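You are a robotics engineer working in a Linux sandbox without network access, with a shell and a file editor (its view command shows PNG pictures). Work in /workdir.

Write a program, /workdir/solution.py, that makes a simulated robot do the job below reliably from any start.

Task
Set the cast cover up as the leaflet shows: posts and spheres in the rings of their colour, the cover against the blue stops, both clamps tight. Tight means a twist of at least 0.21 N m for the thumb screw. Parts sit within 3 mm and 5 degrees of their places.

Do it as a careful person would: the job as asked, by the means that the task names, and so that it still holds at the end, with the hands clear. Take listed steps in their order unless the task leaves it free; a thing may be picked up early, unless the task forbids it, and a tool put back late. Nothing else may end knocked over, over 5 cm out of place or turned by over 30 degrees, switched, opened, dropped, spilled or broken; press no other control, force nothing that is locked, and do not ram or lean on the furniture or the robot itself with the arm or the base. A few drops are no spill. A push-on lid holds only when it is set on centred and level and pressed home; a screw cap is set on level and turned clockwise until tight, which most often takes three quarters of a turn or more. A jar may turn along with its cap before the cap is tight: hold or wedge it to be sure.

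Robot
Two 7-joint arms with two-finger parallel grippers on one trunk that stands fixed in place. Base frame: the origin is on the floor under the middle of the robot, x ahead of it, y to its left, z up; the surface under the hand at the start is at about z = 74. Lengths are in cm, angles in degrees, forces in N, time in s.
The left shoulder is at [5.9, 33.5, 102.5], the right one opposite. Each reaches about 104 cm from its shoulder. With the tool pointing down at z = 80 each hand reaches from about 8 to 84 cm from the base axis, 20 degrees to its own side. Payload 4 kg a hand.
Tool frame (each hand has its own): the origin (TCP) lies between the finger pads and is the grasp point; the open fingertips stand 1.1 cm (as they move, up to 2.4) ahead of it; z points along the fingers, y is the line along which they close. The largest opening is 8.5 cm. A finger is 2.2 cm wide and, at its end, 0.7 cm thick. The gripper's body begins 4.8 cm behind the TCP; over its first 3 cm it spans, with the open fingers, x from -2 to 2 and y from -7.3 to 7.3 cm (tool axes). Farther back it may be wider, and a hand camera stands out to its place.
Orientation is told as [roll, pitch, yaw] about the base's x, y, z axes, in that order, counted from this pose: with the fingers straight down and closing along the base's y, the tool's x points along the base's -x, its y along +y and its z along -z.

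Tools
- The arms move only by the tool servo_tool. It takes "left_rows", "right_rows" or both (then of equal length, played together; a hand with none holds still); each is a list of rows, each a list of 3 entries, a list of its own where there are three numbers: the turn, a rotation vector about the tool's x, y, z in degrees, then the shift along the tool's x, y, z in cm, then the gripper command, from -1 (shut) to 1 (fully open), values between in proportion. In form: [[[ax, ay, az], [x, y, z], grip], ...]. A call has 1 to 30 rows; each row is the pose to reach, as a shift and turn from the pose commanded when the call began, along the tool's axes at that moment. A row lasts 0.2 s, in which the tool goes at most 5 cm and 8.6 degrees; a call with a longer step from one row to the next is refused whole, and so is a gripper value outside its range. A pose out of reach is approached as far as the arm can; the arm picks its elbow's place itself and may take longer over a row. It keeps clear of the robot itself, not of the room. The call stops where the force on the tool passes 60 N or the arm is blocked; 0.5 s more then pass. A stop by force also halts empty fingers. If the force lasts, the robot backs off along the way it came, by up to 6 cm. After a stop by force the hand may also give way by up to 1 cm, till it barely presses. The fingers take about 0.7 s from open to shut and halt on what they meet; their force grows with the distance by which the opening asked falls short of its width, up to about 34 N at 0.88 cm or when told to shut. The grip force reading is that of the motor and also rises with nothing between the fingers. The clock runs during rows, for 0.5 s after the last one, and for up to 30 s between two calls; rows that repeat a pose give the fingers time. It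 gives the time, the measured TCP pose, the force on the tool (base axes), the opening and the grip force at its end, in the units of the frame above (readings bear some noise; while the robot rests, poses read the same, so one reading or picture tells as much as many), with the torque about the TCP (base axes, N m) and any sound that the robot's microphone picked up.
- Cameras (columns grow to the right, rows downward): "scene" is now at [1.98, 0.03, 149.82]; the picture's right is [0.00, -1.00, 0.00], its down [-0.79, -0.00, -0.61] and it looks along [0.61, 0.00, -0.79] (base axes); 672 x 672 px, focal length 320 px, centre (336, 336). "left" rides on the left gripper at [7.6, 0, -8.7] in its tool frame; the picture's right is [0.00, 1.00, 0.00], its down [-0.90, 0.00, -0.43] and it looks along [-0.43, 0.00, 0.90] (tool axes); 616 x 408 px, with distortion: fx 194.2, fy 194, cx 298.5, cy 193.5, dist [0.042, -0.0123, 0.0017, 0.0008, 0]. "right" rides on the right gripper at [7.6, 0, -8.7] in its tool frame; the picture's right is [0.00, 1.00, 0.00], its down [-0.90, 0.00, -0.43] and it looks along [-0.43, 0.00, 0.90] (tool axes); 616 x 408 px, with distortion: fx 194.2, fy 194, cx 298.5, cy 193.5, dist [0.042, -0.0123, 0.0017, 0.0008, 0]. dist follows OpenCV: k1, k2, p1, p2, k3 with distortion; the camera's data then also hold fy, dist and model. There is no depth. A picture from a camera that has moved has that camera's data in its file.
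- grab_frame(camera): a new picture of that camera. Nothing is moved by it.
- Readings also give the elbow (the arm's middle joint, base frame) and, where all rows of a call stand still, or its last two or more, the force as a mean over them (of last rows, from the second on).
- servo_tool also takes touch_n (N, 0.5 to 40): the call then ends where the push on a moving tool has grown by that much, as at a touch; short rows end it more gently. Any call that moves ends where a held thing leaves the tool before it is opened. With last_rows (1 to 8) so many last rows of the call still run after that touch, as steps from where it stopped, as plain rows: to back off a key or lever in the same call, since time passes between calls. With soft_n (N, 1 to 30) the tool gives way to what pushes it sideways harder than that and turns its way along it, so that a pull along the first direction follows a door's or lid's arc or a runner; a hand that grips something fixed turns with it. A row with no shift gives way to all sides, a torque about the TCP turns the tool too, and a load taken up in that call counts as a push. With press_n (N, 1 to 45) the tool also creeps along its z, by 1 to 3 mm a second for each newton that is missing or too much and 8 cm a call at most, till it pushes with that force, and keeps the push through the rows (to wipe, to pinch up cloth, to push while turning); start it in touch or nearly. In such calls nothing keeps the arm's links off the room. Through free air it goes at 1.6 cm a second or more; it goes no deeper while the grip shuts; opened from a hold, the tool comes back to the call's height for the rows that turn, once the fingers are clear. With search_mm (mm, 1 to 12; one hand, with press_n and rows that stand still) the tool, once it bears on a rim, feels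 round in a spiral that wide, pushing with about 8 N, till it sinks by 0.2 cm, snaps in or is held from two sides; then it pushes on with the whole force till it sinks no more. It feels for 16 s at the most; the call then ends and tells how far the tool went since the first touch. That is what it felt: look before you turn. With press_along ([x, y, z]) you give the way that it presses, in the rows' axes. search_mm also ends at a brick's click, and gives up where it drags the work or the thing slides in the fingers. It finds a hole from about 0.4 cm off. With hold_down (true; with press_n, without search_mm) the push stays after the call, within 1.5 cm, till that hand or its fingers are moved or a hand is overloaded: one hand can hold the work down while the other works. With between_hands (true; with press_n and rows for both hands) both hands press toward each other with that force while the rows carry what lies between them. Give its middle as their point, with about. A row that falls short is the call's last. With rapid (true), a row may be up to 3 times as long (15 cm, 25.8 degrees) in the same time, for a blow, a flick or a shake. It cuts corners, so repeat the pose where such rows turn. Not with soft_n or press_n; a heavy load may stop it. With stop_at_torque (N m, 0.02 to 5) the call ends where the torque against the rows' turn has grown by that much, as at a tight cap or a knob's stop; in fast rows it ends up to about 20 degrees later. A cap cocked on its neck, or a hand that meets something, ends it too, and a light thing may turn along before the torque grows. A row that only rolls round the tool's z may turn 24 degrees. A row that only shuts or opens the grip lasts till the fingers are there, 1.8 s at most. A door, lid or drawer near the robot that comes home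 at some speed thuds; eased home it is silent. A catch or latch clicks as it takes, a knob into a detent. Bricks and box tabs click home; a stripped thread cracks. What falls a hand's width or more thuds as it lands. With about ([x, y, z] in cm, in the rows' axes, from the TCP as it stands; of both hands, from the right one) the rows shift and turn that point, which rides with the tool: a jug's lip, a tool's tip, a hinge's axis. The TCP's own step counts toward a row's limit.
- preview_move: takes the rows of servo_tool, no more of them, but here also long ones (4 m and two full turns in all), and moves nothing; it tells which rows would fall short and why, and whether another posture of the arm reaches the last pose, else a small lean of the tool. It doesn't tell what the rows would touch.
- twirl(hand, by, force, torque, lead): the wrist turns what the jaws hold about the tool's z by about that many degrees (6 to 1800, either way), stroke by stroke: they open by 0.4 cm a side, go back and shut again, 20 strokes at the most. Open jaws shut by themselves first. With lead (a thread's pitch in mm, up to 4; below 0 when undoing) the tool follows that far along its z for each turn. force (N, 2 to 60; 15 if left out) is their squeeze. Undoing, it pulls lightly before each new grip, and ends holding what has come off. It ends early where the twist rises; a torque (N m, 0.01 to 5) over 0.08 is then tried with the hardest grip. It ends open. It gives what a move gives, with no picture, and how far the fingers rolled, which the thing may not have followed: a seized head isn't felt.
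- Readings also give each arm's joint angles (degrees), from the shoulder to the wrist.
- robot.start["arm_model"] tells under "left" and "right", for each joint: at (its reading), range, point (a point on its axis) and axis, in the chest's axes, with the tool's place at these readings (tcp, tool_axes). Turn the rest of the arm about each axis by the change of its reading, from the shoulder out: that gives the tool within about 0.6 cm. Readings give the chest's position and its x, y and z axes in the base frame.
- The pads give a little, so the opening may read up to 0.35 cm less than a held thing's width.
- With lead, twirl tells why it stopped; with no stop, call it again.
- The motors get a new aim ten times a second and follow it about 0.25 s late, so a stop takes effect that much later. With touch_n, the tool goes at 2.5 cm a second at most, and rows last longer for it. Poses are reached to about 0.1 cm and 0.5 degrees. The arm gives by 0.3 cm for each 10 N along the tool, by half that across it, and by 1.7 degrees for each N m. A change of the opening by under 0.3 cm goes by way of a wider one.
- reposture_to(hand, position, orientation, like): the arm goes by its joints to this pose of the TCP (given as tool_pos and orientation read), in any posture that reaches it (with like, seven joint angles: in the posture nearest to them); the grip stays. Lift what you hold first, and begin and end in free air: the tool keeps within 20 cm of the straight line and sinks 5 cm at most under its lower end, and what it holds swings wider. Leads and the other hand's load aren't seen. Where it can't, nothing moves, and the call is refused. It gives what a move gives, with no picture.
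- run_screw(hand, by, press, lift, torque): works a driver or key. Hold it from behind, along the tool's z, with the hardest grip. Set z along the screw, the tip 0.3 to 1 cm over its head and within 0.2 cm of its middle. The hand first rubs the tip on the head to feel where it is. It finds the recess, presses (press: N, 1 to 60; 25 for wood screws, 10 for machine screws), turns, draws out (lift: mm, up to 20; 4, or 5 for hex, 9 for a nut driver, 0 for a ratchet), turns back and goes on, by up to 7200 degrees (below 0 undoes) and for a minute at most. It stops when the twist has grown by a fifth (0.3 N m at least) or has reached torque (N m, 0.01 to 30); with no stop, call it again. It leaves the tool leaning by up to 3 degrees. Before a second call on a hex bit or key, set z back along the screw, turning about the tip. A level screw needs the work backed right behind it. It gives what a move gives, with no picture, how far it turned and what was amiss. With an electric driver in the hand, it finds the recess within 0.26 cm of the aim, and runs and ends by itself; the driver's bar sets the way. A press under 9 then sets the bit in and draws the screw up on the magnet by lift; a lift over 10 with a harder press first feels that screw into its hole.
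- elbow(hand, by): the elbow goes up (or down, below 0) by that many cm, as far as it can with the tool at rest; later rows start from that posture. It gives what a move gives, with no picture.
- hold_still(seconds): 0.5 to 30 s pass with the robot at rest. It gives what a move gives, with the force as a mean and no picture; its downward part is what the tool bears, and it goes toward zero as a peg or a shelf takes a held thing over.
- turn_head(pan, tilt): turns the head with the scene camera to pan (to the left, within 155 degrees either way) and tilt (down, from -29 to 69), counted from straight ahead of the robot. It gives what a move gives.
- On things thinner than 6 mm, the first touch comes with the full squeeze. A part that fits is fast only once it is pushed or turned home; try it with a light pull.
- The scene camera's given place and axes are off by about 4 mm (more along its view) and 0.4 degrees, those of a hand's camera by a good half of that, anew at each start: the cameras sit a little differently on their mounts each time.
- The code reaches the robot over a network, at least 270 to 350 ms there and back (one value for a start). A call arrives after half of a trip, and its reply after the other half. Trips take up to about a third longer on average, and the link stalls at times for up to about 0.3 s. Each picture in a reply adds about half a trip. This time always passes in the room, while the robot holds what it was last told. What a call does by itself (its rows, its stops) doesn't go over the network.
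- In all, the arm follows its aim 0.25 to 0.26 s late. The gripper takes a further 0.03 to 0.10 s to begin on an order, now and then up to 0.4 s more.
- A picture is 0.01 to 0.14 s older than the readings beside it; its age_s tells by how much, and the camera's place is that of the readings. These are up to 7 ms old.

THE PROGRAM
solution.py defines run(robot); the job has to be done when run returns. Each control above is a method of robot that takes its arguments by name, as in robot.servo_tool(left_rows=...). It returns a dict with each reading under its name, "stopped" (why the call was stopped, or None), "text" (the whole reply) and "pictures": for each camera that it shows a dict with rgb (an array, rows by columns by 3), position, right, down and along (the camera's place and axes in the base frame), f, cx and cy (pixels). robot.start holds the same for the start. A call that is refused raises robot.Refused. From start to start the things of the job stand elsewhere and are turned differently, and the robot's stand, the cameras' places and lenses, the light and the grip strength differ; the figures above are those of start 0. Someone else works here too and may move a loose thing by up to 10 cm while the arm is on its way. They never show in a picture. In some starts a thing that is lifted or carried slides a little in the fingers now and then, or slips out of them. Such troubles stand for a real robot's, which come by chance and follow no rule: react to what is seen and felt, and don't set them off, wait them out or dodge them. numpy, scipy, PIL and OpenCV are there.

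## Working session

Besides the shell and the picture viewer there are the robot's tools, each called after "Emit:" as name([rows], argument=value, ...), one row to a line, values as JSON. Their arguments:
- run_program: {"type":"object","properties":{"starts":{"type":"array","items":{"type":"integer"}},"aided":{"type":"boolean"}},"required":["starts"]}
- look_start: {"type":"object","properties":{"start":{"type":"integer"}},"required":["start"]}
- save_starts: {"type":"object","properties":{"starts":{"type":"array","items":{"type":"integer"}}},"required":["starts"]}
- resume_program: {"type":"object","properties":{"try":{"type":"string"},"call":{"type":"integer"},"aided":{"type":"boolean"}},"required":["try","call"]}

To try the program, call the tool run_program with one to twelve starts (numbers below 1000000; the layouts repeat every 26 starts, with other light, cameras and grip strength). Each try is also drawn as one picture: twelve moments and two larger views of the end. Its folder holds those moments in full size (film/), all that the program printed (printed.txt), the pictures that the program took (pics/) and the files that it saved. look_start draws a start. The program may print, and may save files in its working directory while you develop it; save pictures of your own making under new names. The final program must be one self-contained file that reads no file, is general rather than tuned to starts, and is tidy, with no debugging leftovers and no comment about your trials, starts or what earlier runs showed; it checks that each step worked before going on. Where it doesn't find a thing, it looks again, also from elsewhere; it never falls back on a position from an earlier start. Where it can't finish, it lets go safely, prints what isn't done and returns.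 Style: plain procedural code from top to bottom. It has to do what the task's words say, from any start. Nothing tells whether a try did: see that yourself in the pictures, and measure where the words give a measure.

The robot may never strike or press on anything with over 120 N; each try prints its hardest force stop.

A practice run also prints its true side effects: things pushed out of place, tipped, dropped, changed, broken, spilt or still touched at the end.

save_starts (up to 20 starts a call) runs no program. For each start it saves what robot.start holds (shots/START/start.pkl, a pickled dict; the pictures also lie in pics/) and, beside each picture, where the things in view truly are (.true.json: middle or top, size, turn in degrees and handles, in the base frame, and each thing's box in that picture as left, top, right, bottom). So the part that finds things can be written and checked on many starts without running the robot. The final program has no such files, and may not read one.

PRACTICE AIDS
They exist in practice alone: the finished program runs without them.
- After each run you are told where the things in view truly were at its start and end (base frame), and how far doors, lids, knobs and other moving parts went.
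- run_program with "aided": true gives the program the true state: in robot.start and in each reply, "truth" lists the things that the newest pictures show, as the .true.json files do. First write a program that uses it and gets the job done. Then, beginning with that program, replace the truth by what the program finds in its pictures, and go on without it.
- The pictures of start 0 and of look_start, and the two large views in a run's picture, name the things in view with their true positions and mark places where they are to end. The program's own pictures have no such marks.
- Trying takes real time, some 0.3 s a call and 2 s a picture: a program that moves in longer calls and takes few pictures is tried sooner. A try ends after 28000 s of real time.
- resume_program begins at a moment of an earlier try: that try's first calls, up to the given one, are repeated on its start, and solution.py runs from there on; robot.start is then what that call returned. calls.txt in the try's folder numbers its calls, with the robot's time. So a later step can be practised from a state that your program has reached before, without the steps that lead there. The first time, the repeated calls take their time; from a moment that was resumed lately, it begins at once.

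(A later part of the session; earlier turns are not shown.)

```bash
cd /workdir; cat src/d_motion.py src/e_plan.py
```

```text
# ---------------------------------------------------------------- moving

def call(name, **arguments):
    """The robot's reply; a refused call counts as a stopped one."""
    try:
        reply = getattr(S['robot'], name)(**arguments)
    except S['robot'].Refused as refusal:
        return {'stopped': 'refused', 'text': str(refusal)}
    if 'left_tool_pos' in reply:
        S['now'] = reply
    return reply


def tool(hand):
    roll, pitch, yaw = S['now'][hand + '_orientation']
    return shift(S['now'][hand + '_tool_pos']) @ turn(Z * yaw) @ turn(Y * pitch) @ turn(X * roll) @ turn(Y * 180)


def arm_shape(hand, poses):
    """Reach, wrist bend and wrist roll of the arm at these tool poses, with its elbow up and a little out."""
    shoulder = S['shoulder'][hand]
    wrist = poses[..., :3, 3] - WRIST * poses[..., :3, 2]
    reach = norm(wrist - shoulder, axis=-1, keepdims=True)
    line = (wrist - shoulder) / reach
    along = (UPPER_ARM ** 2 - FOREARM ** 2 + reach ** 2) / (2 * reach)
    up = unit(Z - line * line[..., 2:])
    out = 0.9 * up + 0.43 * SIDE[hand] * np.cross(up, line)
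    elbow = shoulder + along * line + out * np.sqrt(np.maximum(UPPER_ARM ** 2 - along ** 2, 0))
    f = np.einsum('...i,...ij->...j', unit(wrist - elbow), poses[..., :3, :3])
    return reach[..., 0], angle_of(f[..., 2]), np.degrees(np.arctan2(-f[..., 1], f[..., 0]))


def arm(hand, angles):
    """The tool's pose and the joints' places and axes at these joint angles."""
    model, pose = S['arms'][hand], shift(S['chest'])
    points, axes = [], []
    for point, axis, change in zip(np.array(model['point']), np.array(model['axis']), angles - model['at']):
        points.append(apply(pose, point))
        axes.append(pose[:3, :3] @ axis)
        pose = pose @ shift(point) @ turn(axis * change) @ shift(-point)
    return pose @ pose_from(model['tcp'], model['tool_axes']), np.array(points), np.array(axes)


def within_joints(hand, poses):
    """Whether the arm, turning its joints as little as it can, follows these poses within their ranges and with its elbow up."""
    angles, (low, high) = np.array(S['now'][hand + '_joint angles']), np.transpose(S['arms'][hand]['range'])
    pose, points, axes = arm(hand, angles)
    for target in poses:
        slopes = np.c_[np.cross(axes, pose[:3, 3] - points) / 100, axes]
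        error = np.r_[(target - pose)[:3, 3] / 100, np.radians(turn_of(target @ inv(pose)))]
        step = np.degrees(slopes @ np.linalg.solve(slopes.T @ slopes + 1e-5 * np.eye(6), error))
        angles = angles + step
        pose, points, axes = arm(hand, angles)
        if beyond(angles, low - 1, high + 1).any() or points[3, 2] < 100 or abs(step).max() > 40:
            return False
    return angles[5] > 5 and not beyond(angles, low + 4, high - 4).any()


def sweep(start, end, extra_roll=0, turning=(0, 1)):
    """Poses on the line from start to end; the tool turns over the given stretch of it."""
    lean = swing(start[:3, 2], end[:3, 2])
    roll = turn_of(inv(turn(lean) @ start) @ end)[2]
    roll -= extra_roll * np.sign(roll)
    path = np.array([turn(lean * s) @ start @ turn(Z * roll * s) for s in np.interp(np.linspace(0, 1, 41), turning, (0, 1))])
    path[:, :3, 3] = np.linspace(start[:3, 3], end[:3, 3], 41)
    return path


def to_rows(base, poses, hand):
    local = inv(base) @ np.asarray(poses)
    grip = float(np.clip(2 * S['opening'][hand] / FULL_OPENING - 1, -1, 1))
    return [[w.tolist(), pose[:3, 3].tolist(), grip] for w, pose in zip(turn_of(local), local)]


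def follow(paths, step=4.6, rest=0, **options):
    """Leads one hand or both through their lists of poses, in rows of at most that step."""
    times = {}
    for hand, path in paths.items():
        path = np.array([tool(hand), *path])
        moves = inv(path[:-1]) @ path[1:]
        lengths = np.maximum(norm(moves[:, :3, 3], axis=1) / step, norm(turn_of(moves), axis=1) / 8)
        times[hand] = path, moves, np.r_[0, np.cumsum(lengths + 1e-9)]
    count = max(1, int(np.ceil(max(t[-1] for _, _, t in times.values()))))
    stations = {}
    for hand, (path, moves, t) in times.items():
        places = np.interp(np.linspace(0, t[-1], count + 1), t, np.arange(len(t)))
        legs = np.minimum(places.astype(int), len(moves) - 1)
        stations[hand] = [path[i] @ shift(moves[i, :3, 3] * s) @ turn(turn_of(moves[i]) * s)
                          for i, s in zip(legs, places - legs)]
        stations[hand] += stations[hand][-1:] * rest
    first = 0
    while first < count + rest:
        last = min(first + 30, count + rest)
        while any(norm(turn_of(inv(p[first]) @ np.array(p[first:last + 1])), axis=1).max() > 172 for p in stations.values()):
            last -= 1
        reply = call('servo_tool', **{hand + '_rows': to_rows(p[first], p[first + 1:last + 1], hand)
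                                      for hand, p in stations.items()}, **options)
        if reply['stopped'] or 'out of reach' in reply['text']:
            break
        first = last
    return reply


# ---------------------------------------------------------------- planning grasps

CELL = 0.1
MAP_CORNER, MAP_SHAPE = np.array([10, -85]), (1100, 1700)
TIGHT, EASY, BODY, TRAVEL = 0.2, 0.4, 0.6, 2.0  # sideways margins of the height maps
BACK_OFF = 9.0  # how far a hand stands back from a grasp to look at it

# Where the pads may hold a part: a frame whose y is the closing line, the width there, and a stretch of its z.
HOLDS = {
    'standoff': [(np.eye(4), 2.0, 0, 2.4)],
    'button': [(np.eye(4), 1.6, 0, 1.0)],
    'post': [(np.eye(4), 2.0, 0, 4.7)],
    'pillar': [(np.eye(4), 2.0, 0, 4.4)],
    'sphere': [(np.eye(4), 2.5, 3.6, 4.5)],
    'screw': [(np.eye(4), 3.0, 0.75, 2.15)],
    'cover': [(shift(-0.8, -0.2, 0) @ turn(Z * yaw), 4.0, 2.2, 3.5) for yaw in range(0, 360, 15)],
    'strap': [(shift(x, 0, 0.6) @ turn(X * roll) @ turn(Z * yaw), width, -half, half) for x in (1, 2, 3, 4.5, 6) for yaw in (0, 180)
              for roll, width, half in ((0, 2.0, 0.6), (90, 1.2, 1.0), (-90, 1.2, 1.0))],
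}
# How far a part goes into its place, and how much of that way it may fall once it is let go.
ENTRY = {'standoff': (1.3, 0.5), 'button': (0.85, 0.3), 'post': (1.3, 0.5), 'pillar': (1.3, 0.5), 'sphere': (1.3, 0.5),
         'strap': (0.8, 0.2), 'screw': (SCREW_LENGTH, 0.0), 'cover': (1.2, 0.0)}


def skin(pieces, spacing):
    """Points all over the surface of the pieces."""
    found = []
    for part in pieces:
        axes = [np.linspace(a, b, int(np.ceil((b - a) / spacing)) + 1) for a, b in zip(part['points'].min(0), part['points'].max(0))]
        grid = np.stack(np.meshgrid(*axes), -1).reshape(-1, 3)
        outside = (grid @ part['planes'][:, :3].T + part['planes'][:, 3]).max(1)
        found += [part['points'], grid[(outside < 0.01) & (outside > -0.7 * spacing)]]
    return np.vstack(found)


@cache
def hand_skin(opening):
    """Points on the pads and points on the rest of the hand."""
    pieces = hand_pieces(opening)
    return skin(pieces[:4], 0.45), skin(pieces[4:], 1.2)


@cache
def part_skin(kind):
    return skin(solids(kind), 0.4)


def without(*things):
    return [other for other in S['things'] if not any(other is thing for thing in things)]


def terrain(things):
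    """Height maps of the table with these things on it, one for each margin."""
    heights = np.full(MAP_SHAPE, S['table'], np.float32)
    for thing in things:
        for part in solids(thing['kind']):
            cells = (apply(thing['pose'], part['points'])[:, :2] - MAP_CORNER) / CELL
            low, high = np.floor(cells.min(0)).astype(int).clip(0), np.minimum(np.ceil(cells.max(0)).astype(int) + 1, MAP_SHAPE)
            grid = level_grid(*[corner + CELL * np.arange(a, b) for corner, a, b in zip(MAP_CORNER, low, high)], 0)
            eye = np.r_[thing['pose'][:2, 3], 1e5]
            window = heights[low[0]:high[0], low[1]:high[1]]
            window[:] = np.maximum(window, 1e5 - cast(part, thing['pose'], eye, (grid - eye) / 1e5))
    disc = cv2.getStructuringElement(cv2.MORPH_ELLIPSE, (5, 5))
    maps = {}
    for margin in TIGHT, EASY, BODY:
        heights = maps[margin] = cv2.dilate(heights, disc)
    maps[TRAVEL] = cv2.dilate(heights, np.ones((25, 25)))
    return maps


def headroom(points, poses, heights):
    """For each pose, how far the lowest of the points that ride with it keeps above the map."""
    spots = poses[..., :3, :3] @ points.T + poses[..., :3, 3:]
    rows, columns = (((spots[..., i, :] - MAP_CORNER[i]) / CELL + 0.5).astype(int).clip(0, MAP_SHAPE[i] - 1) for i in (0, 1))
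    return (spots[..., 2, :] - heights[rows, columns]).min(-1)


def strain(hand, poses):
    """A cost for how awkward these tool poses are for the arm; infinite where it is not to take them."""
    reach, bend, roll = arm_shape(hand, poses)
    lean = angle_of(-poses[..., 2, 2])
    cost = (beyond(reach, 38, 62) / 6) ** 2 + (beyond(bend, 40, 90) / 15) ** 2 + (beyond(roll, -90, 90) / 45) ** 2 + (lean / 60) ** 2
    for other, failed in S['failures']:
        cost = cost + 1.5 * (other == hand) * (angle_between(poses, failed) < 25) * (norm(poses[..., :3, 3] - failed[:3, 3], axis=-1) < 3)
    return np.where(beyond(reach, 30, 69) + beyond(bend, 24, 108) + beyond(roll, -148, 148) + beyond(lean, 0, 66) > 0, np.inf, cost)


@cache
def grips(kind):
    """Tool poses in the part's frame that hold it, their widths, and a cost for how poor each hold is."""
    found = []
    for frame, width, low, high in HOLDS[kind]:
        line = np.linspace(low, high, 20)[:, None] * Z
        across = np.arange(-6, 7) * 0.25 if kind in ROUND else [0]
        tips = np.array([(x, 0, z) for x in across for z in np.arange(low - 1.35, high + 0.5, 0.15)])
        for lean in {'cover': (-10, 0, 10), 'strap': range(-40, 41, 10)}.get(kind, range(-150, 151, 10)):
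            attitude = pointing_down(0, lean)
            x, _, z = np.moveaxis((line - tips[:, None]) @ attitude[:3, :3], -1, 0)
            inside = np.clip(np.minimum(1.1 - abs(x), np.minimum(-z, 3.6 + z)) / 0.35, 0, 1)
            share = np.minimum(inside.mean(1) * max(1, (high - low) / 2.6), 1)
            x, z = ((inside * value).sum(1) / (inside.sum(1) + 1e-9) for value in (x, z))
            costs = 4 * (1 - share) ** 2 + 0.6 * x ** 2 + 0.3 * (z + 1.2) ** 2 + 0.1 * abs(frame[0, 3] - 2) * (kind == 'strap')
            backmost = ((apply(inv(frame), part_skin(kind)) @ attitude[:3, 2]).min() - tips @ attitude[:3, 2])
            good = (share > 0.22) & (backmost > -5.5) & ((tips[:, 2] > low - 0.1) | (kind != 'cover'))
            found += [(frame @ shift(tip) @ attitude @ shift(-fingertip(width) * Z), width, cost) for tip, cost in zip(tips[good], costs[good])]
    return [np.array(column) for column in zip(*found)]


def spun(kind, pose):
    """The pose, and for a round part the same place with the part turned about its axis."""
    if kind not in ROUND:
        return pose[None]
    return np.array([pose @ turn(Z * angle) for angle in range(0, 360, 15)])


def squared(thing):
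    """The thing's pose, so chosen among those that look alike that its y is level or its z points up."""
    pose = thing['pose']
    if thing['kind'] in ROUND:
        return pose @ turn(Z * np.degrees(np.arctan2(pose[2, 1], pose[2, 0])))
    return pose @ shift(1.2 * Z) @ turn(X * 180) if thing['kind'] == 'strap' and pose[2, 2] < 0 else pose


def rough_costs(hand, poses, widths, maps, slack):
    """The arm's strain at each pose, where at least the corners of the fingertips are free."""
    costs = strain(hand, poses) + 2 * poses[..., 2, 1] ** 2
    for width in np.unique(widths):
        tips = np.array([(x, side * y, fingertip(width)) for x in (-1.1, 0, 1.1) for side in (-1, 1) for y in (width / 2, width / 2 + 1)])
        chosen = np.isfinite(costs) & (widths == width)
        costs[chosen] += np.where(headroom(tips, poses[chosen], maps[TIGHT]) + slack > 0.13, 0, np.inf)
    return costs


def best_stance(poses, costs, width, maps, slack):
    """The best of these tool poses at which the hand has room to close and open: cost, pose and opening."""
    best = np.inf, None, None
    for i in np.argsort(costs):
        if costs[i] >= best[0]:
            break
        way = np.array([poses[i] @ shift(-back * Z) for back in (0, 1.5, 4, BACK_OFF)])
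        for gap, margin, penalty in (0.9, EASY, 0), (0.5, EASY, 0.3), (0.4, TIGHT, 1), (0.25, TIGHT, 2):
            pads, body = hand_skin(width + 2 * gap)
            room = min(headroom(hand_skin(width)[0], poses[i], maps[margin]), headroom(pads, way, maps[margin]).min())
            cost = costs[i] + penalty + 3 * beyond(room, 0.25, np.inf)
            if room + slack > 0.13 and cost < best[0] and headroom(body, way, maps[BODY]).min() + slack > 0.4:
                best = cost, poses[i], width + 2 * gap
            if best[0] <= costs[i] + penalty:
                break
    return best


def slack_at(kind, goal):
    """How far above its goal a part may be let go."""
    return ENTRY[kind][1] if goal['hole'] else 0.4


def plan_move(hand, thing, goal, maps, like=None):
    """The best way for the hand to take the thing and set it at the goal; its cost is infinite if there is none."""
    kind, slack = thing['kind'], slack_at(thing['kind'], goal)
    holds, widths, hold_costs = grips(kind)
    picks, puts = (spun(kind, pose) @ holds[:, None] for pose in (squared(thing), goal['pose']))
    pick_costs = rough_costs(hand, picks, widths[:, None], maps, 0)
    if like is not None:
        pick_costs += np.minimum(angle_between(picks, like) / 30, 1)
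    usable = np.flatnonzero(np.isfinite(pick_costs).any(1))
    put_costs = np.full_like(pick_costs, np.inf)
    put_costs[usable] = rough_costs(hand, puts[usable], widths[usable, None], maps, slack)
    bounds = hold_costs + pick_costs.min(1) + put_costs.min(1)
    best, order = {'cost': np.inf}, np.argsort(bounds)
    for i in order[np.unique(np.geomspace(1, max(1, np.isfinite(bounds).sum()), 200).astype(int)) - 1]:
        if bounds[i] >= best['cost'] - 0.1:
            break
        pick_cost, pick, opening = best_stance(picks[i], pick_costs[i], widths[i], maps, 0)
        if pick is not None:
            put_cost, put, _ = best_stance(puts[i], put_costs[i], widths[i], maps, slack)
            if hold_costs[i] + pick_cost + put_cost < best['cost']:
                best = {'cost': hold_costs[i] + pick_cost + put_cost, 'hand': hand, 'thing': thing, 'goal': goal,
                        'pick': pick, 'opening': opening, 'width': widths[i], 'put': put}
    return best


def cost_of(plan):
    return plan['cost']


def best_move(thing, goals, maps):
    """The cheapest plan that takes the thing to one of the goals; the search ends at one that is good enough."""
    best = {'cost': np.inf}
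    aside = centre(thing)[1] - S['plate'][1, 3]
    for hand in sorted(HANDS, key=lambda hand: -SIDE[hand] * aside):
        for goal in goals:
            if min(SIDE[hand] * aside, SIDE[hand] * (goal['pose'] - S['plate'])[1, 3]) > -22 and best['cost'] > 3:
                best = min(best, plan_move(hand, thing, goal, maps), key=cost_of)
    return best
```

```bash
cd /workdir; cat src/f_choose.py src/g_travel.py
```

```text
# ---------------------------------------------------------------- choosing the next move

def lies_at(thing, place):
    """Whether the thing is at this place, as closely as the job needs."""
    kind = thing['kind']
    error = inv(place) @ squared(thing)
    tilt = angle_of(error[2, 2])
    if kind == 'screw':
        tip = apply(error, -SCREW_LENGTH * Z)
        return norm(tip[:2]) < 0.6 and tilt < 9 and -0.4 < error[2, 3] < 1.35 and any(
            norm(apply(strap['pose'], SCREW_REACH * X) - place[:3, 3]) < 2 for strap in S['things'] if strap['kind'] == 'strap')
    if kind in ROUND:
        return norm(error[:3, 3]) < 0.3 and tilt < 6
    return norm(error[:2, 3]) < 0.25 and abs(error[2, 3]) < 0.3 and norm(turn_of(error)) < 4.5


def placed(thing):
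    return thing['kind'] in PLACES and any(lies_at(thing, place) for place in places(thing['kind']))


def loose_parts():
    return [thing for thing in S['things'] if thing['kind'] in PLACES and not placed(thing)]


def open_places(kind):
    return [place for place in places(kind) if not any(lies_at(thing, place) for thing in S['things'] if thing['kind'] == kind)]


def spacing(thing, other):
    """How far apart two things are, seen from above."""
    a, b = (apply(t['pose'], part_skin(t['kind']))[:, :2] for t in (thing, other))
    return cKDTree(a).query(b)[0].min()


def in_the_way(kind, place, margin=0.5):
    return [thing for thing in loose_parts() if spacing(thing, {'kind': kind, 'pose': place}) < margin]


def free_spots(maps, near):
    """A few roomy spots on the table, the better ones first."""
    grid = level_grid(*[corner + CELL * np.arange(0, count, 5) for corner, count in zip(MAP_CORNER, MAP_SHAPE)], S['table'])
    local = apply(inv(S['plate']), grid)[..., :2]
    free = (maps[TIGHT][::5, ::5] < S['table'] + 0.1) & ((local > S['edges'][0] + 2) & (local < S['edges'][1] - 2)).all(-1)
    room = cv2.distanceTransform(np.uint8(free), cv2.DIST_L2, 5) * 5 * CELL
    merit = np.minimum(room, 7.5) - 0.03 * norm(grid - near, axis=-1) - 0.2 * (beyond(grid[..., 0], 38, 62) + beyond(grid[..., 1], -45, 45))
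    spots = []
    for _ in range(8):
        cell = np.unravel_index(merit.argmax(), merit.shape)
        spots.append((grid[cell], room[cell]))
        merit[norm(grid - grid[cell], axis=-1) < 9] = -np.inf
    return spots


def parking(thing, maps):
    """Goals at which the thing may wait: empty holes if it stands upright, or else lying on the table."""
    kind, goals = thing['kind'], []
    if kind in ROUND and thing['pose'][2, 2] > 0.9:
        holes = [seat for seat in seats(kind) if abs(seat[1] - S['plate'][1, 3]) > 15 and norm(seat - thing['pose'][:3, 3]) > 2]
        holes = [seat for seat in holes if kind != 'screw' or surface(seat) > S['table'] + 3]
        holes = [seat for seat in holes if headroom(np.r_[seat[:2], surface(seat)][None], np.eye(4), maps[TRAVEL]) > -0.2]
        goals += [{'pose': shift(seat), 'hole': True} for seat in sorted(holes, key=lambda seat: norm(seat - centre(thing)))[:6]]
    lying = turn(Y * LYING_TILT.get(kind, 90)) if kind in ROUND else np.eye(4)
    attitudes = [turn(X * 40), turn(X * -40)] if kind == 'strap' and abs(thing['pose'][2, 1]) > 0.7 else [lying]
    for spot, room in free_spots(maps, centre(thing)):
        for yaw in 0, 45, -45, 90, -90, 135, -135, 180:
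            for attitude in attitudes:
                poses = []
                for turned in turn(Z * (yaw + 180)) @ attitude, turn(Z * (yaw + 180)) @ lying:
                    points = corners({'kind': kind, 'pose': turned})
                    poses.append(shift(spot - np.r_[(points.min(0) + points.max(0))[:2] / 2, points[:, 2].min()]) @ turned)
                if room > 3 and headroom(part_skin(kind), poses[1], maps[BODY]) > -0.05:
                    goals.append({'pose': poses[0], 'rest': poses[1], 'hole': False, 'penalty': 0.5 * beyond(room, 6, np.inf)})
    return goals


def plan_parking(thing, goals=(), absent=()):
    """The best plan that parks the thing such that it can go on to one of the goals, or at least be picked up again."""
    maps = terrain(without(thing, *absent))
    best = {'cost': np.inf}
    for count, spot in enumerate(parking(thing, maps)):
        if best['cost'] < 4 + 0.15 * count:
            break
        first = best_move(thing, [spot], maps)
        cost = first['cost'] + spot.get('penalty', 0)
        if cost < best['cost']:
            waiting = {'kind': thing['kind'], 'pose': spot.get('rest', spot['pose'])}
            cost += best_move(waiting, goals, maps)['cost'] if goals else 0
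            if cost < best['cost']:
                best = dict(first, cost=cost)
    return best


def goals_for(thing):
    """The open places for the thing that nothing else blocks, the nearest first."""
    kind = thing['kind']
    free = [place for place in open_places(kind) if all(other is thing for other in in_the_way(kind, place))]
    return [{'pose': place, 'hole': True} for place in sorted(free, key=lambda place: norm(place[:3, 3] - centre(thing)))]


def next_plan(kind):
    """The next move toward setting the parts of this kind: first whatever is in the way, then a part itself."""
    later = list(PLACES)[list(PLACES).index('cover') + 1:]
    blockers = [thing for place in open_places('cover') for thing in in_the_way('cover', place, 1) if thing['kind'] in later]
    blockers += [thing for place in open_places(kind) for thing in in_the_way(kind, place) if thing['kind'] != kind]
    for thing in blockers:
        plan = plan_parking(thing, [{'pose': place, 'hole': True} for place in open_places(thing['kind'])])
        plan = plan if plan['cost'] < np.inf else plan_parking(thing)
        if plan['cost'] < np.inf:
            return plan
    parts = [thing for thing in loose_parts() if thing['kind'] == kind]
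    best = {'cost': np.inf}
    for thing in sorted(parts, key=lambda thing: -SIDE[S['hand']] * centre(thing)[1]):
        best = min(best, best_move(thing, goals_for(thing), terrain(without(thing))), key=cost_of)
        if best['cost'] < 3:
            return best
    if best['cost'] > 6:
        best = min([best, *[plan_parking(thing, goals_for(thing)) for thing in parts]], key=cost_of)
    if best['cost'] < 10:
        return best
    for thing in parts + blockers:
        for other in sorted(loose_parts(), key=lambda other: spacing(thing, other)):
            if other is not thing and spacing(thing, other) < 6 and plan_parking(thing, absent=[other])['cost'] < min(best['cost'], 99) - 4:
                plan = plan_parking(other)
                if plan['cost'] < np.inf:
                    return plan
    return best


# ---------------------------------------------------------------- travelling clear of everything

HAND_BALLS = np.array([(0, 0, -1, 5), (0, 0, -8, 7.5), (7, 0, -11, 4.5), (2, 0, -16, 7), (0, 0, -24, 6), (0, 0, -32, 7)])
REST_POSTURE = [-20, 25, -45, 100, 20, 70, 70]


def hands_apart(poses, other):
    """The least room between a hand at any of these poses and the other hand."""
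    balls = (np.reshape(poses, (-1, 4, 4))[:, :3] @ np.c_[HAND_BALLS[:, :3], np.ones(len(HAND_BALLS))].T).transpose(0, 2, 1)
    return (norm(balls[:, :, None] - apply(other, HAND_BALLS[:, :3]), axis=-1) - HAND_BALLS[:, 3, None] - HAND_BALLS[:, 3]).min()


def carried(hand):
    """Points on the hand and on what it holds, in the tool frame."""
    points = list(hand_skin(round(max(S['opening'][hand], S['now'][hand + '_width']), 0)))
    if S['load'] and S['load']['hand'] == hand:
        points.append(apply(S['load']['grip'], part_skin(S['load']['kind'])))
    return np.vstack(points)


def route(hand, target):
    """The cheapest way to the target over everything on the table, and whether the joints allow it."""
    heights, points, start, routes = terrain(S['things'])[TRAVEL], carried(hand), tool(hand), []
    if norm((target - start)[:2, 3]) > 10:
        heights = np.maximum(heights, S['table'] + 6)
    for extra_roll, bow, turning in product((0, 360), (0, 10, 20), ((0, 1), (0, 0.5), (0.5, 1))):
        poses = sweep(start, target, extra_roll, turning)
        poses[:, 0, 3] -= bow * np.sin(np.linspace(0, np.pi, len(poses))) ** 0.5
        needed = poses[:, 2, 3] + np.maximum(0, 1.5 - headroom(points, poses, heights))
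        needed[1:-1] = np.max([needed[:-2], needed[1:-1], needed[2:]], axis=0)
        needed = np.minimum(np.maximum.accumulate(needed), np.maximum.accumulate(needed[::-1])[::-1])
        cost = (needed - poses[:, 2, 3]).max() + bow + 0.02 * extra_roll + 4 * (turning != (0, 1))
        poses[:, 2, 3] = needed
        routes.append((cost + 25 * (hands_apart(poses, tool(OTHER[hand])) < 3), poses))
    routes.sort(key=lambda option: option[0])
    for _, poses in routes:
        if within_joints(hand, [*sweep(start, poses[0])[::10], *poses, *sweep(poses[-1], target)[::10]]):
            return poses, True
    return min((poses for _, poses in routes), key=lambda poses: abs(np.unwrap(arm_shape(hand, poses)[2], period=360)).max() // 30), False


def pose_error(hand, target):
    return norm(target[:3, 3] - tool(hand)[:3, 3]), angle_between(tool(hand), target)


def settle(hand, target, tries=3, within=0.08):
    """Corrects the hand's pose until it is at the target; tells whether it came near it."""
    for _ in range(tries):
        distance, angle = pose_error(hand, target)
        if (distance < within and angle < 8 * within) or follow({hand: [target]}, rest=1)['stopped']:
            break
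    distance, angle = pose_error(hand, target)
    return distance < 0.5 + within and angle < 4


def travel(hand, poses, target):
    """Up to the poses, along them and down to the target; tells whether the hand got there."""
    for path in [poses[0]], poses, [target]:
        if len(path) > 1 or pose_error(hand, path[0])[0] > 0.7:
            if follow({hand: path})['stopped'] or pose_error(hand, path[-1])[0] > 2 or pose_error(hand, path[-1])[1] > 10:
                return False
    return settle(hand, target, within=0.5)


def home(hand):
    return shift(44, S['plate'][1, 3] + SIDE[hand] * 42, 99) @ pointing_down(SIDE[hand] * 135)


def go(hand, target, first=True):
    """Takes the hand to the target; tells whether it got there. With first, the other hand makes way for it."""
    other = OTHER[hand]
    if np.less(pose_error(hand, target), (0.5, 3)).all():
        return True
    for again in False, True:
        poses, allowed = route(hand, target)
        if again or not allowed:
            unwind(hand)
            poses, _ = route(hand, target)
        if hands_apart([*poses, target], tool(other)) < 3 or (again and first):
            if not first:
                return False
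            go(other, home(other), first=False)
        if travel(hand, poses, target):
            return True
    S['failures'].append((hand, target))
    return False


def unwind(hand):
    """Brings the arm back to its plain posture, high above the table."""
    raised = shift(Z * max(0, 97 - apply(tool(hand), carried(hand))[:, 2].min())) @ tool(hand)
    follow({hand: [raised, shift(X * min(0, S['plate'][0, 3] + 2 - raised[0, 3])) @ raised] if S['plate'] is not None else [raised]})
    call('reposture_to', hand=hand, position=[40, SIDE[hand] * 30, 102], orientation=[0, 0, SIDE[hand] * 90], like=REST_POSTURE)


# ---------------------------------------------------------------- looking

# Survey stations of the left camera: x and y from the plate, yaw and lean. The right one mirrors them in another order.
STATIONS = [(0, 26, 90, 35), (-7, 10, 170, 0), (-7, 30, 180, 0), (-2, 47, 180, 0), (3, 33, 200, 0), (16, 46, 180, 10),
            (14, 29, 180, 15), (14, 9, 180, 15), (3, 13, 170, 0)]
RIGHT_ORDER = (0, 2, 1, 8, 7, 6, 5, 4, 3)


def snap(hand):
    return make_view(hand, call('grab_frame', camera=hand)['pictures'][hand])


def survey(middle):
    """Pictures of the whole table from both hands; each new survey stands a little elsewhere."""
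    offset = np.array([(0, 0), (4, 4), (-3, 2), (2, -2)][S['surveys'] % 4])
    S['surveys'] += 1
    views = []
    for hand in sorted(HANDS, key=lambda hand: SIDE[hand] * tool(hand)[1, 3]):
        S['opening'][hand] = FULL_OPENING
        unwind(hand)
    for pair in zip(STATIONS, [STATIONS[i] for i in RIGHT_ORDER]):
        paths = {}
        for hand, (x, y, yaw, lean) in zip(HANDS, pair):
            camera = shift(np.clip(middle[0] + x + offset[0], 36, middle[0] + 16), middle[1] + SIDE[hand] * (y + offset[1]), 100)
            paths[hand] = sweep(tool(hand), camera @ pointing_down(SIDE[hand] * yaw, lean) @ shift(-CAMERA_IN_TOOL))
        follow(paths, rest=1)
        views += [snap(hand) for hand in HANDS]
    return views


def revise(things, views):
    """Fits these things anew to the views, and forgets those that are not there any more."""
    for thing in things:
        backs = nearest_views([backdrop(view, without(thing)) for view in views], centre(thing))
        known = judged(fit(thing, backs, (4, 3, 2, 2)), backs)
        if known['outline'] <= 20:
            continue
        other = refit(thing, backs)
        needed = 1.15 * known['score'] + 0.2 if known.get('credit', 1) > 1 and not known['sunk'] else 0
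        if convincing(other) and other['score'] > needed and merit_of(other) > merit_of(known) and norm(centre(other) - centre(thing)) < 3:
            thing.update({'credit': 1, **other})
        elif known['match'] < 0:
            S['things'] = without(thing)
        elif convincing(known) and norm(apply(known['pose'] - thing['pose'], spine(thing['kind'])[0]), axis=1).max() > 0.12:
            thing.update(known)


def search():
    """Surveys the table anew, checks what is known and looks for what is missing."""
    views = [prepare(view) for view in survey(S['plate'][:2, 3])]
    revise([thing for thing in S['things'] if thing['kind'] in PLACES], views)
    find_missing(views)


def inspect(thing, hand, stance):
    """Two close pictures of the thing, the last from this stance; tells whether it is still known."""
    aside = stance[:3, 1] * (1, 1, 0) * 7
    beside = min((shift(side * aside) @ stance for side in (1, -1)),
                 key=lambda pose: min(strain(hand, pose), 50) + 0.05 * norm((pose - tool(hand))[:3, 3]))
    beside = shift(Z * max(0, 1.5 - headroom(carried(hand), beside, terrain(S['things'])[TRAVEL]))) @ beside
    views = []
    for pose in beside, stance:
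        go(hand, pose)
        views.append(prepare(snap(hand)))
    revise([thing, *[other for other in loose_parts() if other is not thing and spacing(thing, other) < 4]], views)
    if any(missing(kind) for kind in COUNTS):
        find_missing(views)
    return any(other is thing for other in S['things'])


def watch(hand, point, poses):
    """Sets the other hand's camera beside the point, clear of the hand's poses; tells whether it got there."""
    other, heights = OTHER[hand], terrain(S['things'])[TRAVEL]
    best, best_cost = None, 12
    for yaw, distance, height in product(range(0, 360, 15), (21, 26), (96, 99)):
        facing = pointing_down(yaw, 56)
        toward = unit(facing[:3, 2] * (1, 1, 0))
        pose = shift(*(point - distance * toward)[:2], height) @ facing @ shift(-CAMERA_IN_TOOL)
        cost = (strain(other, pose) + 2 * (1 - abs(toward @ poses[0][:3, 1])) + 0.2 * (distance - 21) + 0.2 * (height - 96)
                + 3 * beyond(SIDE[other] * toward[1], -1, -0.5) + 0.01 * angle_between(tool(other), pose))
        if cost < best_cost and hands_apart(poses, pose) > 3.5 and headroom(carried(other), pose, heights) > 1:
            best, best_cost = pose, cost
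    return best is not None and (max(pose_error(other, best)) < 3 or go(other, best, first=False))
```

```bash
cd /workdir; cat src/h_handle.py src/x_debug.py
```

```text
# ---------------------------------------------------------------- picking up and setting down

def set_fingers(hand, opening):
    S['opening'][hand] = opening
    call('servo_tool', **{hand + '_rows': to_rows(tool(hand), [tool(hand)], hand)})


def holding():
    """Whether the load is still between the fingers; if not, it counts as missing from now on."""
    load = S['load']
    if load and abs(S['now'][load['hand'] + '_width'] - load['width']) > 0.45:
        S['load'] = None
    return S['load'] is not None


def withdraw(hand, opening):
    """Opens the fingers and draws them back along their own line."""
    set_fingers(hand, opening)
    S['load'] = None
    follow({hand: [tool(hand) @ shift(-BACK_OFF * Z)]})


def reach_for(hand, pose, opening):
    """Brings the open fingers along their own line to the pose; tells whether they got there untouched."""
    S['opening'][hand] = opening
    if not go(hand, pose @ shift(-BACK_OFF * Z)):
        return False
    near = pose @ shift(-4 * Z)
    if not follow({hand: [near]}, step=2.5, rest=1)['stopped'] and settle(hand, near):
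        if not follow({hand: [pose]}, step=0.5, touch_n=6)['stopped'] or pose_error(hand, pose)[0] < 0.3:
            return True
    follow({hand: [pose @ shift(-BACK_OFF * Z)]})
    return False


def centred(grip, kind):
    """A part's pose in the tool frame once the closing pads have centred and squared it."""
    frames = np.array([grip @ frame for frame, _, _, _ in HOLDS[kind]])
    frame = frames[(abs(frames[:, 1, 1]) - 0.001 * norm(frames[:, :3, 3], axis=1)).argmax()]
    _, _, low, high = HOLDS[kind][0]
    middle = apply(frame, (low + high) / 2 * Z)
    tilt = swing(frame[:3, 1], np.sign(frame[1, 1]) * Y) if kind == 'strap' else swing(frame[:3, 2], frame[:3, 2] * (1, 0, 1))
    return shift(middle * (1, 0, 1)) @ turn(tilt) @ shift(-middle) @ grip


def pick_up(plan):
    """Grasps the thing as planned and lifts it clear; tells whether it is in the hand."""
    hand, thing = plan['hand'], plan['thing']
    if not reach_for(hand, plan['pick'], plan['opening']):
        return False
    set_fingers(hand, 0)
    S['load'] = {'hand': hand, 'kind': thing['kind'], 'width': plan['width'],
                 'grip': centred(inv(tool(hand)) @ squared(thing), thing['kind'])}
    if holding():
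        rise = 2.5 + (thing['kind'] == 'screw') * thing['pose'][2, 2]
        stuck = follow({hand: [shift(rise * Z) @ tool(hand)]}, step=0.5, touch_n=22)['stopped']
        if stuck and holding() and thing['kind'] == 'screw' and tool(hand)[2, 2] < -0.98:
            stuck = not unscrew(hand)
        if holding() and not stuck:
            S['things'] = without(thing)
            return True
    withdraw(hand, plan['opening'])
    return False


def unscrew(hand):
    """Turns a screw out of its thread; tells whether it came free."""
    call('twirl', hand=hand, by=-1800, lead=-1.25)
    return holding()


def measure_grip(hands):
    """Corrects where the load sits in the fingers, from the pictures of these hands."""
    load = S['load']
    pose = tool(load['hand'])
    backs = [backdrop(prepare(snap(hand)), S['things']) for hand in hands]
    x, y, z = pose[:3, :3].T
    freedom = np.array([np.r_[0.3 * x, 0, 0, 0], np.r_[0.03 * y, 0, 0, 0], np.r_[0.3 * z, 0, 0, 0],
                        np.r_[0, 0, 0, 6 * y], np.r_[0, 0, 0, 0.7 * x], np.r_[0, 0, 0, (6 if load['kind'] == 'cover' else 0.7) * z]])
    guesses = [{'kind': load['kind'], 'pose': shift(-sag * Z) @ pose @ turn(Y * angle) @ load['grip'], 'credit': 1 / (1 + 0.1 * sag + 0.005 * abs(angle))}
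               for sag in (0, 0.7) for angle in (0, -15, 15)]
    found = max((judged(fit(guess, backs, freedom), backs) for guess in guesses), key=merit_of)
    if found['support'] > 0.15 and found['match'] > 0:
        load['grip'] = inv(pose) @ found['pose']


def stance_at(goal, near):
    """The tool pose that sets the load at the goal, as like this one as may be, and the opening to let go with."""
    load, maps = S['load'], terrain(S['things'])
    kind, pose = load['kind'], goal['pose']
    if kind in ROUND:
        held = near @ load['grip']
        pose = shift(pose[:3, 3] - held[:3, 3]) @ held
        pose[:3, :3] = turn(swing(held[:3, 2], goal['pose'][:3, 2]))[:3, :3] @ held[:3, :3]
    poses = spun(kind, pose) @ inv(load['grip'])
    costs = np.minimum(strain(load['hand'], poses), 20) + angle_between(poses, near) / 15
    return best_stance(poses, costs, load['width'], maps, slack_at(kind, goal) + 0.2)[1:]


def above(pose):
    """The tool pose raised so far that the load is in plain view and clear of everything."""
    load = S['load']
    lowest = apply(pose @ load['grip'], part_skin(load['kind']))[:, 2].min()
    room = headroom(carried(load['hand']), pose, terrain(S['things'])[TRAVEL])
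    return shift(Z * max(S['plate'][2, 3] + 8.5 - lowest, 1.7 - room)) @ pose


def feel_for_hole(hand, force=8):
    down = (tool(hand)[:3, :3].T @ -Z).tolist()
    follow({hand: [tool(hand)]}, rest=2, press_n=force, press_along=down, search_mm=5)


def push_in(hand, pose, kind):
    """Lowers the load into its hole, feeling for it if it lands on the rim; tells whether it went in."""
    depth = ENTRY[kind][0]
    if not settle(hand, shift(Z * (depth + 1.3)) @ pose):
        return False
    follow({hand: [shift(Z * depth) @ pose, shift(-0.3 * Z) @ pose]}, step=0.35, touch_n=8, soft_n=2)
    if holding() and tool(hand)[2, 3] - pose[2, 3] > depth - 0.4:
        feel_for_hole(hand)
    return holding() and tool(hand)[2, 3] - pose[2, 3] < depth - 0.35


def push_screw_in(hand, pose):
    """Lowers the screw through its strap until its tip stands in the thread; tells whether it got there."""
    load = S['load']
    origin = (pose @ load['grip'])[:3, 3]
    holes = [apply(strap['pose'], SCREW_REACH * X) for strap in S['things'] if strap['kind'] == 'strap']
    aside = min((hole - origin for hole in holes), key=norm) * (1, 1, 0)
    if not push_in(hand, shift(aside + 5.1 * Z) @ pose, 'post'):
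        return False
    follow({hand: [shift(2 * Z) @ pose]}, step=0.5, touch_n=8, soft_n=3)
    follow({hand: [pose]}, step=0.3, touch_n=8, soft_n=2)
    return holding() and tool(hand)[2, 3] - pose[2, 3] < 1.1


def slide_to_stops(hand, pose):
    """Lowers the cover a little short of its stops and slides it up to them; tells whether it got there."""
    inward = S['plate'][:3, :3] @ (X + Y)
    start = shift(-0.45 * inward) @ pose
    if not settle(hand, shift(2.5 * Z) @ start):
        return False
    follow({hand: [shift(0.3 * Z) @ start]}, step=0.5, touch_n=6)
    if tool(hand)[2, 3] - pose[2, 3] > 0.7:
        return False
    settle(hand, shift(0.3 * Z) @ pose, within=0.05)
    follow({hand: [shift(-0.3 * Z) @ pose]}, step=0.2, touch_n=6)
    return holding()


def lay_down(hand, pose):
    if not settle(hand, shift(2 * Z) @ pose, within=0.3):
        return False
    follow({hand: [shift(-0.1 * Z) @ pose]}, step=0.4, touch_n=5)
    return holding()


def set_down(goal, pose):
    """Carries the load to the goal and lets go of it there; returns the thing as it should now lie, or None."""
    hand, kind = S['load']['hand'], S['load']['kind']
    for _ in range(3):
        if not go(hand, above(pose)) or not holding():
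            return None
        watched = goal['hole'] and watch(hand, goal['pose'][:3, 3], [tool(hand), pose, pose @ shift(-BACK_OFF * Z)])
        measure_grip(HANDS if watched else [hand])
        pose, opening = stance_at(goal, pose)
        if pose is None or (pose_error(hand, above(pose))[1] > 12 and not go(hand, above(pose))):
            return None
        if not goal['hole']:
            done = lay_down(hand, pose)
        elif kind == 'cover':
            done = slide_to_stops(hand, pose)
        else:
            done = push_screw_in(hand, pose) if kind == 'screw' else push_in(hand, pose, kind)
        if not holding():
            return None
        if done:
            height = (tool(hand) @ S['load']['grip'])[2, 3] - goal['pose'][2, 3]
            withdraw(hand, opening)
            thing = {'kind': kind, 'pose': shift(Z * height * (kind == 'screw')) @ goal.get('rest', goal['pose'])}
            S['things'].append(thing)
            revise([thing], [prepare(snap(seeing)) for seeing in (HANDS if watched else [hand])], trust=0.1 * (kind in ROUND))
            return thing
        follow({hand: [above(pose)]})
    return None


def put_aside():
    """Lays the load down on a free spot of the table."""
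    load = S['load']
    thing = {'kind': load['kind'], 'pose': tool(load['hand']) @ load['grip']}
    for spot, _ in free_spots(terrain(S['things']), centre(thing)):
        pose = shift(spot - np.r_[centre(thing)[:2], corners(thing)[:, 2].min()]) @ tool(load['hand'])
        pose = shift(Z * max(0, S['table'] + 0.2 - apply(pose, carried(load['hand']))[:, 2].min())) @ pose
        if strain(load['hand'], pose) < np.inf and go(load['hand'], above(pose)):
            break
    else:
        pose = shift(Z * (S['table'] - corners(thing)[:, 2].min())) @ tool(load['hand'])
    follow({load['hand']: [pose]}, step=0.5, touch_n=5)
    withdraw(load['hand'], load['width'] + 1.5)


def move_part(plan):
    """Looks closely at the part, then picks it up and sets it down as planned."""
    hand, thing, goal = plan['hand'], plan['thing'], plan['goal']
    S['hand'], S['opening'][hand] = hand, plan['opening']
    if not inspect(thing, hand, plan['pick'] @ shift(-BACK_OFF * Z)):
        return
    checked = plan_move(hand, thing, goal, terrain(without(thing)), plan['pick'])
    if checked['cost'] > plan['cost'] + 2 or placed(thing):
        return
    if not pick_up(checked):
        S['failures'].append((hand, checked['pick']))
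        return
    if set_down(goal, checked['put']) is None:
        S['failures'].append((hand, checked['put']))
        if holding():
            put_aside()


def tighten(screw):
    """Twirls the thumb screw down until it resists with more than the twist asked for."""
    maps, options = terrain(without(screw)), []
    poses = spun('screw', shift(apply(screw['pose'], 1.1 * Z))) @ pointing_down(0) @ shift(-fingertip(3.0) * Z)
    for hand in HANDS:
        costs = strain(hand, poses) + (arm_shape(hand, poses)[2] / 90) ** 2
        options.append((*best_stance(poses, costs, 3.0, maps, 0), hand))
    _, pose, opening, hand = min(options, key=lambda option: option[0])
    if pose is None or not reach_for(hand, pose, 4.8):
        return
    for _ in range(4):
        reply = call('twirl', hand=hand, by=1800, lead=1.25, torque=0.3)
        if 'twist' in reply['text']:
            screw['tight'] = True
            break
    withdraw(hand, 4.8)


# ---------------------------------------------------------------- the job

def find_everything():
    """Finds the plate, calibrates the cameras on it and finds the things; tells whether the plate was found."""
    first = [make_view(name, picture) for name, picture in S['now']['pictures'].items()]
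    place = find_plate(first)
    for _ in range(3):
        views = survey((52, 0) if place is None else place)
        place = find_plate(views) if place is None else place
        S['plate'] = None if place is None else calibrate(views + [view for view in first if view['name'] in HANDS], place)
        if S['plate'] is not None:
            break
        place = None
    else:
        return False
    S['table'], S['things'] = S['plate'][2, 3] - PLATE_THICKNESS, [{'kind': 'plate', 'pose': S['plate']}]
    S['edges'] = np.array([[-19, -55], [40, 55]])
    S['edges'] = find_table_edges([prepare(view) for view in views])
    find_missing([prepare(view) for view in views])
    return True


def next_step():
    """The kind of part that the leaflet's first unfinished step is about, or None."""
    for kind in PLACES:
        if open_places(kind) or (kind == 'screw' and slack_screws()):
            return kind


def slack_screws():
    return [thing for thing in S['things'] if thing['kind'] == 'screw' and placed(thing) and not thing.get('tight')]


def work():
    lost = 0
    for _ in range(70):
        kind = next_step()
        if kind is None:
            return
        count = sum(map(missing, (*COUNTS, *FIXTURES)))
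        if count > lost or (missing(kind) and not any(thing['kind'] == kind for thing in loose_parts())):
            if S['surveys'] > 9:
                return
            search()
            lost = sum(map(missing, (*COUNTS, *FIXTURES)))
        elif kind == 'screw' and slack_screws():
            tighten(slack_screws()[0])
        else:
            plan = next_plan(kind)
            if plan['cost'] == np.inf:
                return
            move_part(plan)


def run(robot):
    start = robot.start
    S.clear()
    S.update(robot=robot, now=start, arms=start['arm_model'], chest=start['chest position'], plate=None, things=[], load=None, failures=[], surveys=0, hand='left', tan={},
             opening=dict.fromkeys(HANDS, FULL_OPENING), mounts={name: np.eye(4) for name in start['pictures']},
             shoulder={hand: np.add(start['chest position'], start['arm_model'][hand]['point'][1]) for hand in HANDS})
    if not find_everything():
        print('Not done: the fixture plate was not found.')
        return
    work()
    for hand in HANDS:
        go(hand, home(hand))
    print('Done.' if next_step() is None else f'Not done: the leaflet\'s steps from the {next_step()} on.')


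# ---- development logging
import pickle as _pk, time as _time, traceback as _tb
_LOG = open('log.txt', 'w'); _N = [0]; _T0 = _time.time(); _REC = open('rec.pkl', 'wb')
np.set_printoptions(suppress=True, linewidth=220, precision=2)
def _log(*a):
    print('%3d %6.1f' % (_N[0], S['now']['clock']), *a, file=_LOG, flush=True)
def _rel(p):
    return (np.array(p) - S['plate'][:3, 3]).round(2) if S.get('plate') is not None else np.round(p, 2)
def _tilt(p): return float(np.degrees(np.arccos(np.clip(p[2, 2], -1, 1))))
def _state():
    return {k: v for k, v in S.items() if k not in ('robot', 'now')} | {'now': {k: v for k, v in S['now'].items() if k not in ('pictures', 'arm_model')}}
def _rec(tag, **k):
    _pk.dump(dict(tag=tag, n=_N[0], S=_state(), **k), _REC); _REC.flush()
_call = call
def call(name, **a):
    _N[0] += 1
    try:
        r = _call(name, **a)
    except Exception as e:
        _log('REFUSED', name, e); raise
    if name == 'grab_frame':
        p = r['pictures'][a['camera']]; S['truth'] = r.get('truth')
        _pk.dump(dict(tag='pic', n=_N[0], hand=a['camera'], pic={k: v for k, v in p.items() if k != 'rgb'}, truth=r.get('truth'), now=_state()['now']), _REC)
        return r
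    hs = [h for h in HANDS if h + '_rows' in a or a.get('hand') == h]
    opts = {k: v for k, v in a.items() if 'rows' not in k and k not in ('hand', 'like', 'press_along', 'position', 'orientation')}
    txt = ' | '.join(l for l in r['text'].split('\n') if not any(l.startswith(k) for k in ('clock', 'left_', 'right_', 'chest', 'head', 'left joints', 'right joints')))[:330]
    for h in hs:
        _log('    .', name[:5], h[0], len(a.get(h + '_rows', [])), opts or '', _rel(r[h + '_tool_pos']), 'w%.2f' % r[h + '_width'], 'F', np.round(r[h + '_wrist_force']).astype(int), 'Tz%.2f' % r[h + '_torque'][2], 'J', np.round(r[h + '_joint angles']).astype(int), r['stopped'] or '', txt)
    return r
_snap = snap
def snap(hand):
    v = _snap(hand); v['n'] = _N[0]; return v
def _truth(kind, pose):
    names = {'standoff': 'standoff', 'rest button': 'button', 'stop post': 'post', 'datum sphere': 'sphere', 'heel pillar': 'pillar', 'clamp strap': 'strap', 'cast gearbox cover': 'cover', 'thumb screw': 'screw'}
    P = np.vstack([p['points'] for p in MODELS[kind]]); c = apply(pose, (P.min(0) + P.max(0)) / 2)
    m = min((x for x in S.get('truth') or [] if names.get(x['name']) == kind), key=lambda x: norm(c - x['centre']), default=None)
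    return '' if m is None or norm(c - m['centre']) > 3 else 'ERR %s true tilt %s' % ((c - m['centre']).round(2), m['tilt'])
def _wrap(name, before=None, after=None):
    f = globals()[name]
    def g(*a, **k):
        t = _time.time(); x = before(*a, **k) if before else None
        r = f(*a, **k)
        if after: after(r, x, _time.time() - t, *a, **k)
        return r
    globals()[name] = g
def _desc(t): return '%s %s t%.0f' % (t['kind'], _rel(t['pose'][:3, 3]), _tilt(t['pose']))
def _lean(p): return float(np.degrees(np.arccos(np.clip(-p[2, 2], -1, 1))) * np.sign(p[2, 0] + 1e-9))
def _b_rev(things, views):
    _rec('revise', ids=[[o is t for o in S['things']].index(True) for t in things], views=[v.get('n') for v in views]); return [t['pose'] for t in things]
def _a_rev(r, old, dt, things, views):
    for t, p in zip(things, old):
        gone = not any(o is t for o in S['things'])
        if len(things) < 4 or gone or t['pose'] is not p:
            _log('  revise', _desc(t), 'GONE' if gone else 'kept' if t['pose'] is p else 'moved %s' % (centre(t) - centre({'kind': t['kind'], 'pose': p})).round(2), 'placed' * placed(t), _truth(t['kind'], t['pose']), '%.1fs' % dt)
_wrap('revise', _b_rev, _a_rev)
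def _b_fm(views):
    _rec('find', views=[v.get('n') for v in views]); return list(S['things'])
def _a_fm(r, old, dt, views):
    for t in S['things']:
        if not any(o is t for o in old): _log('  found', _desc(t), 'm%.2f s%.2f' % (t['match'], t['support']))
    _log('FIND %.0fs missing' % dt, {k: missing(k) for k in (*COUNTS, *FIXTURES) if missing(k)})
_wrap('find_missing', _b_fm, _a_fm)
def _a_np(p, x, dt, kind):
    if p['cost'] == np.inf: _log('PLAN', kind, 'NONE')
    else: _log('PLAN', _desc(p['thing']), p['hand'], 'to', _rel(p['goal']['pose'][:3, 3]), 'cost %.1f lean %.0f %.0f gap %.2f %.1fs' % (p['cost'], _lean(p['pick']), _lean(p['put']), (p['opening'] - p['width']) / 2, dt))
_wrap('next_plan', lambda kind: _rec('plan', kind=kind), _a_np)
def _b_mg(hands):
    return S['load']['grip'], _N[0], dict(S['load'])
def _a_mg(r, x, dt, hands):
    l = S['load']; T = tool(l['hand']); a, b = T @ x[0], T @ l['grip']; tip = Z * MODELS[l['kind']][-1]['points'][:, 2].min() * (l['kind'] in ROUND)
    _rec('grip', before=x[2], views=list(range(x[1] + 1, _N[0] + 1)))
    _log('  grip', len(hands), 'tip moved', (apply(b, tip) - apply(a, tip)).round(2), 'turned', turn_of(b @ inv(a)).round(1), 'prior', _truth(l['kind'], a), 'fit', _truth(l['kind'], b))
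_wrap('measure_grip', _b_mg, _a_mg)
_wrap('pick_up', None, lambda r, x, dt, p: _log('  pick', 'ok' if r else 'FAILED', 'lean %.0f' % _lean(p['pick']), 'gap %.2f' % ((p['opening'] - p['width']) / 2)))
for _n in ('push_in', 'push_screw_in', 'slide_to_stops', 'lay_down'):
    _wrap(_n, None, lambda r, x, dt, hand, pose, *a, _n=_n: _log('  ' + _n, 'ok' if r else 'FAILED', 'off', (tool(hand) - pose)[:3, 3].round(2)))
_wrap('feel_for_hole', lambda *a, **k: _log('  FEEL'))
_wrap('put_aside', lambda *a, **k: _log('  PUT ASIDE'))
_wrap('search', lambda *a, **k: _log('SEARCH'))
_wrap('tighten', lambda s: _log('TIGHTEN', _desc(s)))
_wrap('go', None, lambda r, x, dt, hand, t: r or _log('  GO FAILED', hand, _rel(t[:3, 3]), np.round(pose_error(hand, t), 1), np.round(arm_shape(hand, t))))
_wrap('watch', None, lambda r, x, dt, *a: r or _log('  NO WATCH'))
_run = run
def run(robot):
    try:
        _run(robot)
    except Exception:
        _LOG.write(_tb.format_exc()); _LOG.flush(); print(_tb.format_exc()[-700:])
    _rec('end'); _log('END real %.0f s' % (_time.time() - _T0), next_step()); _REC.close()
```

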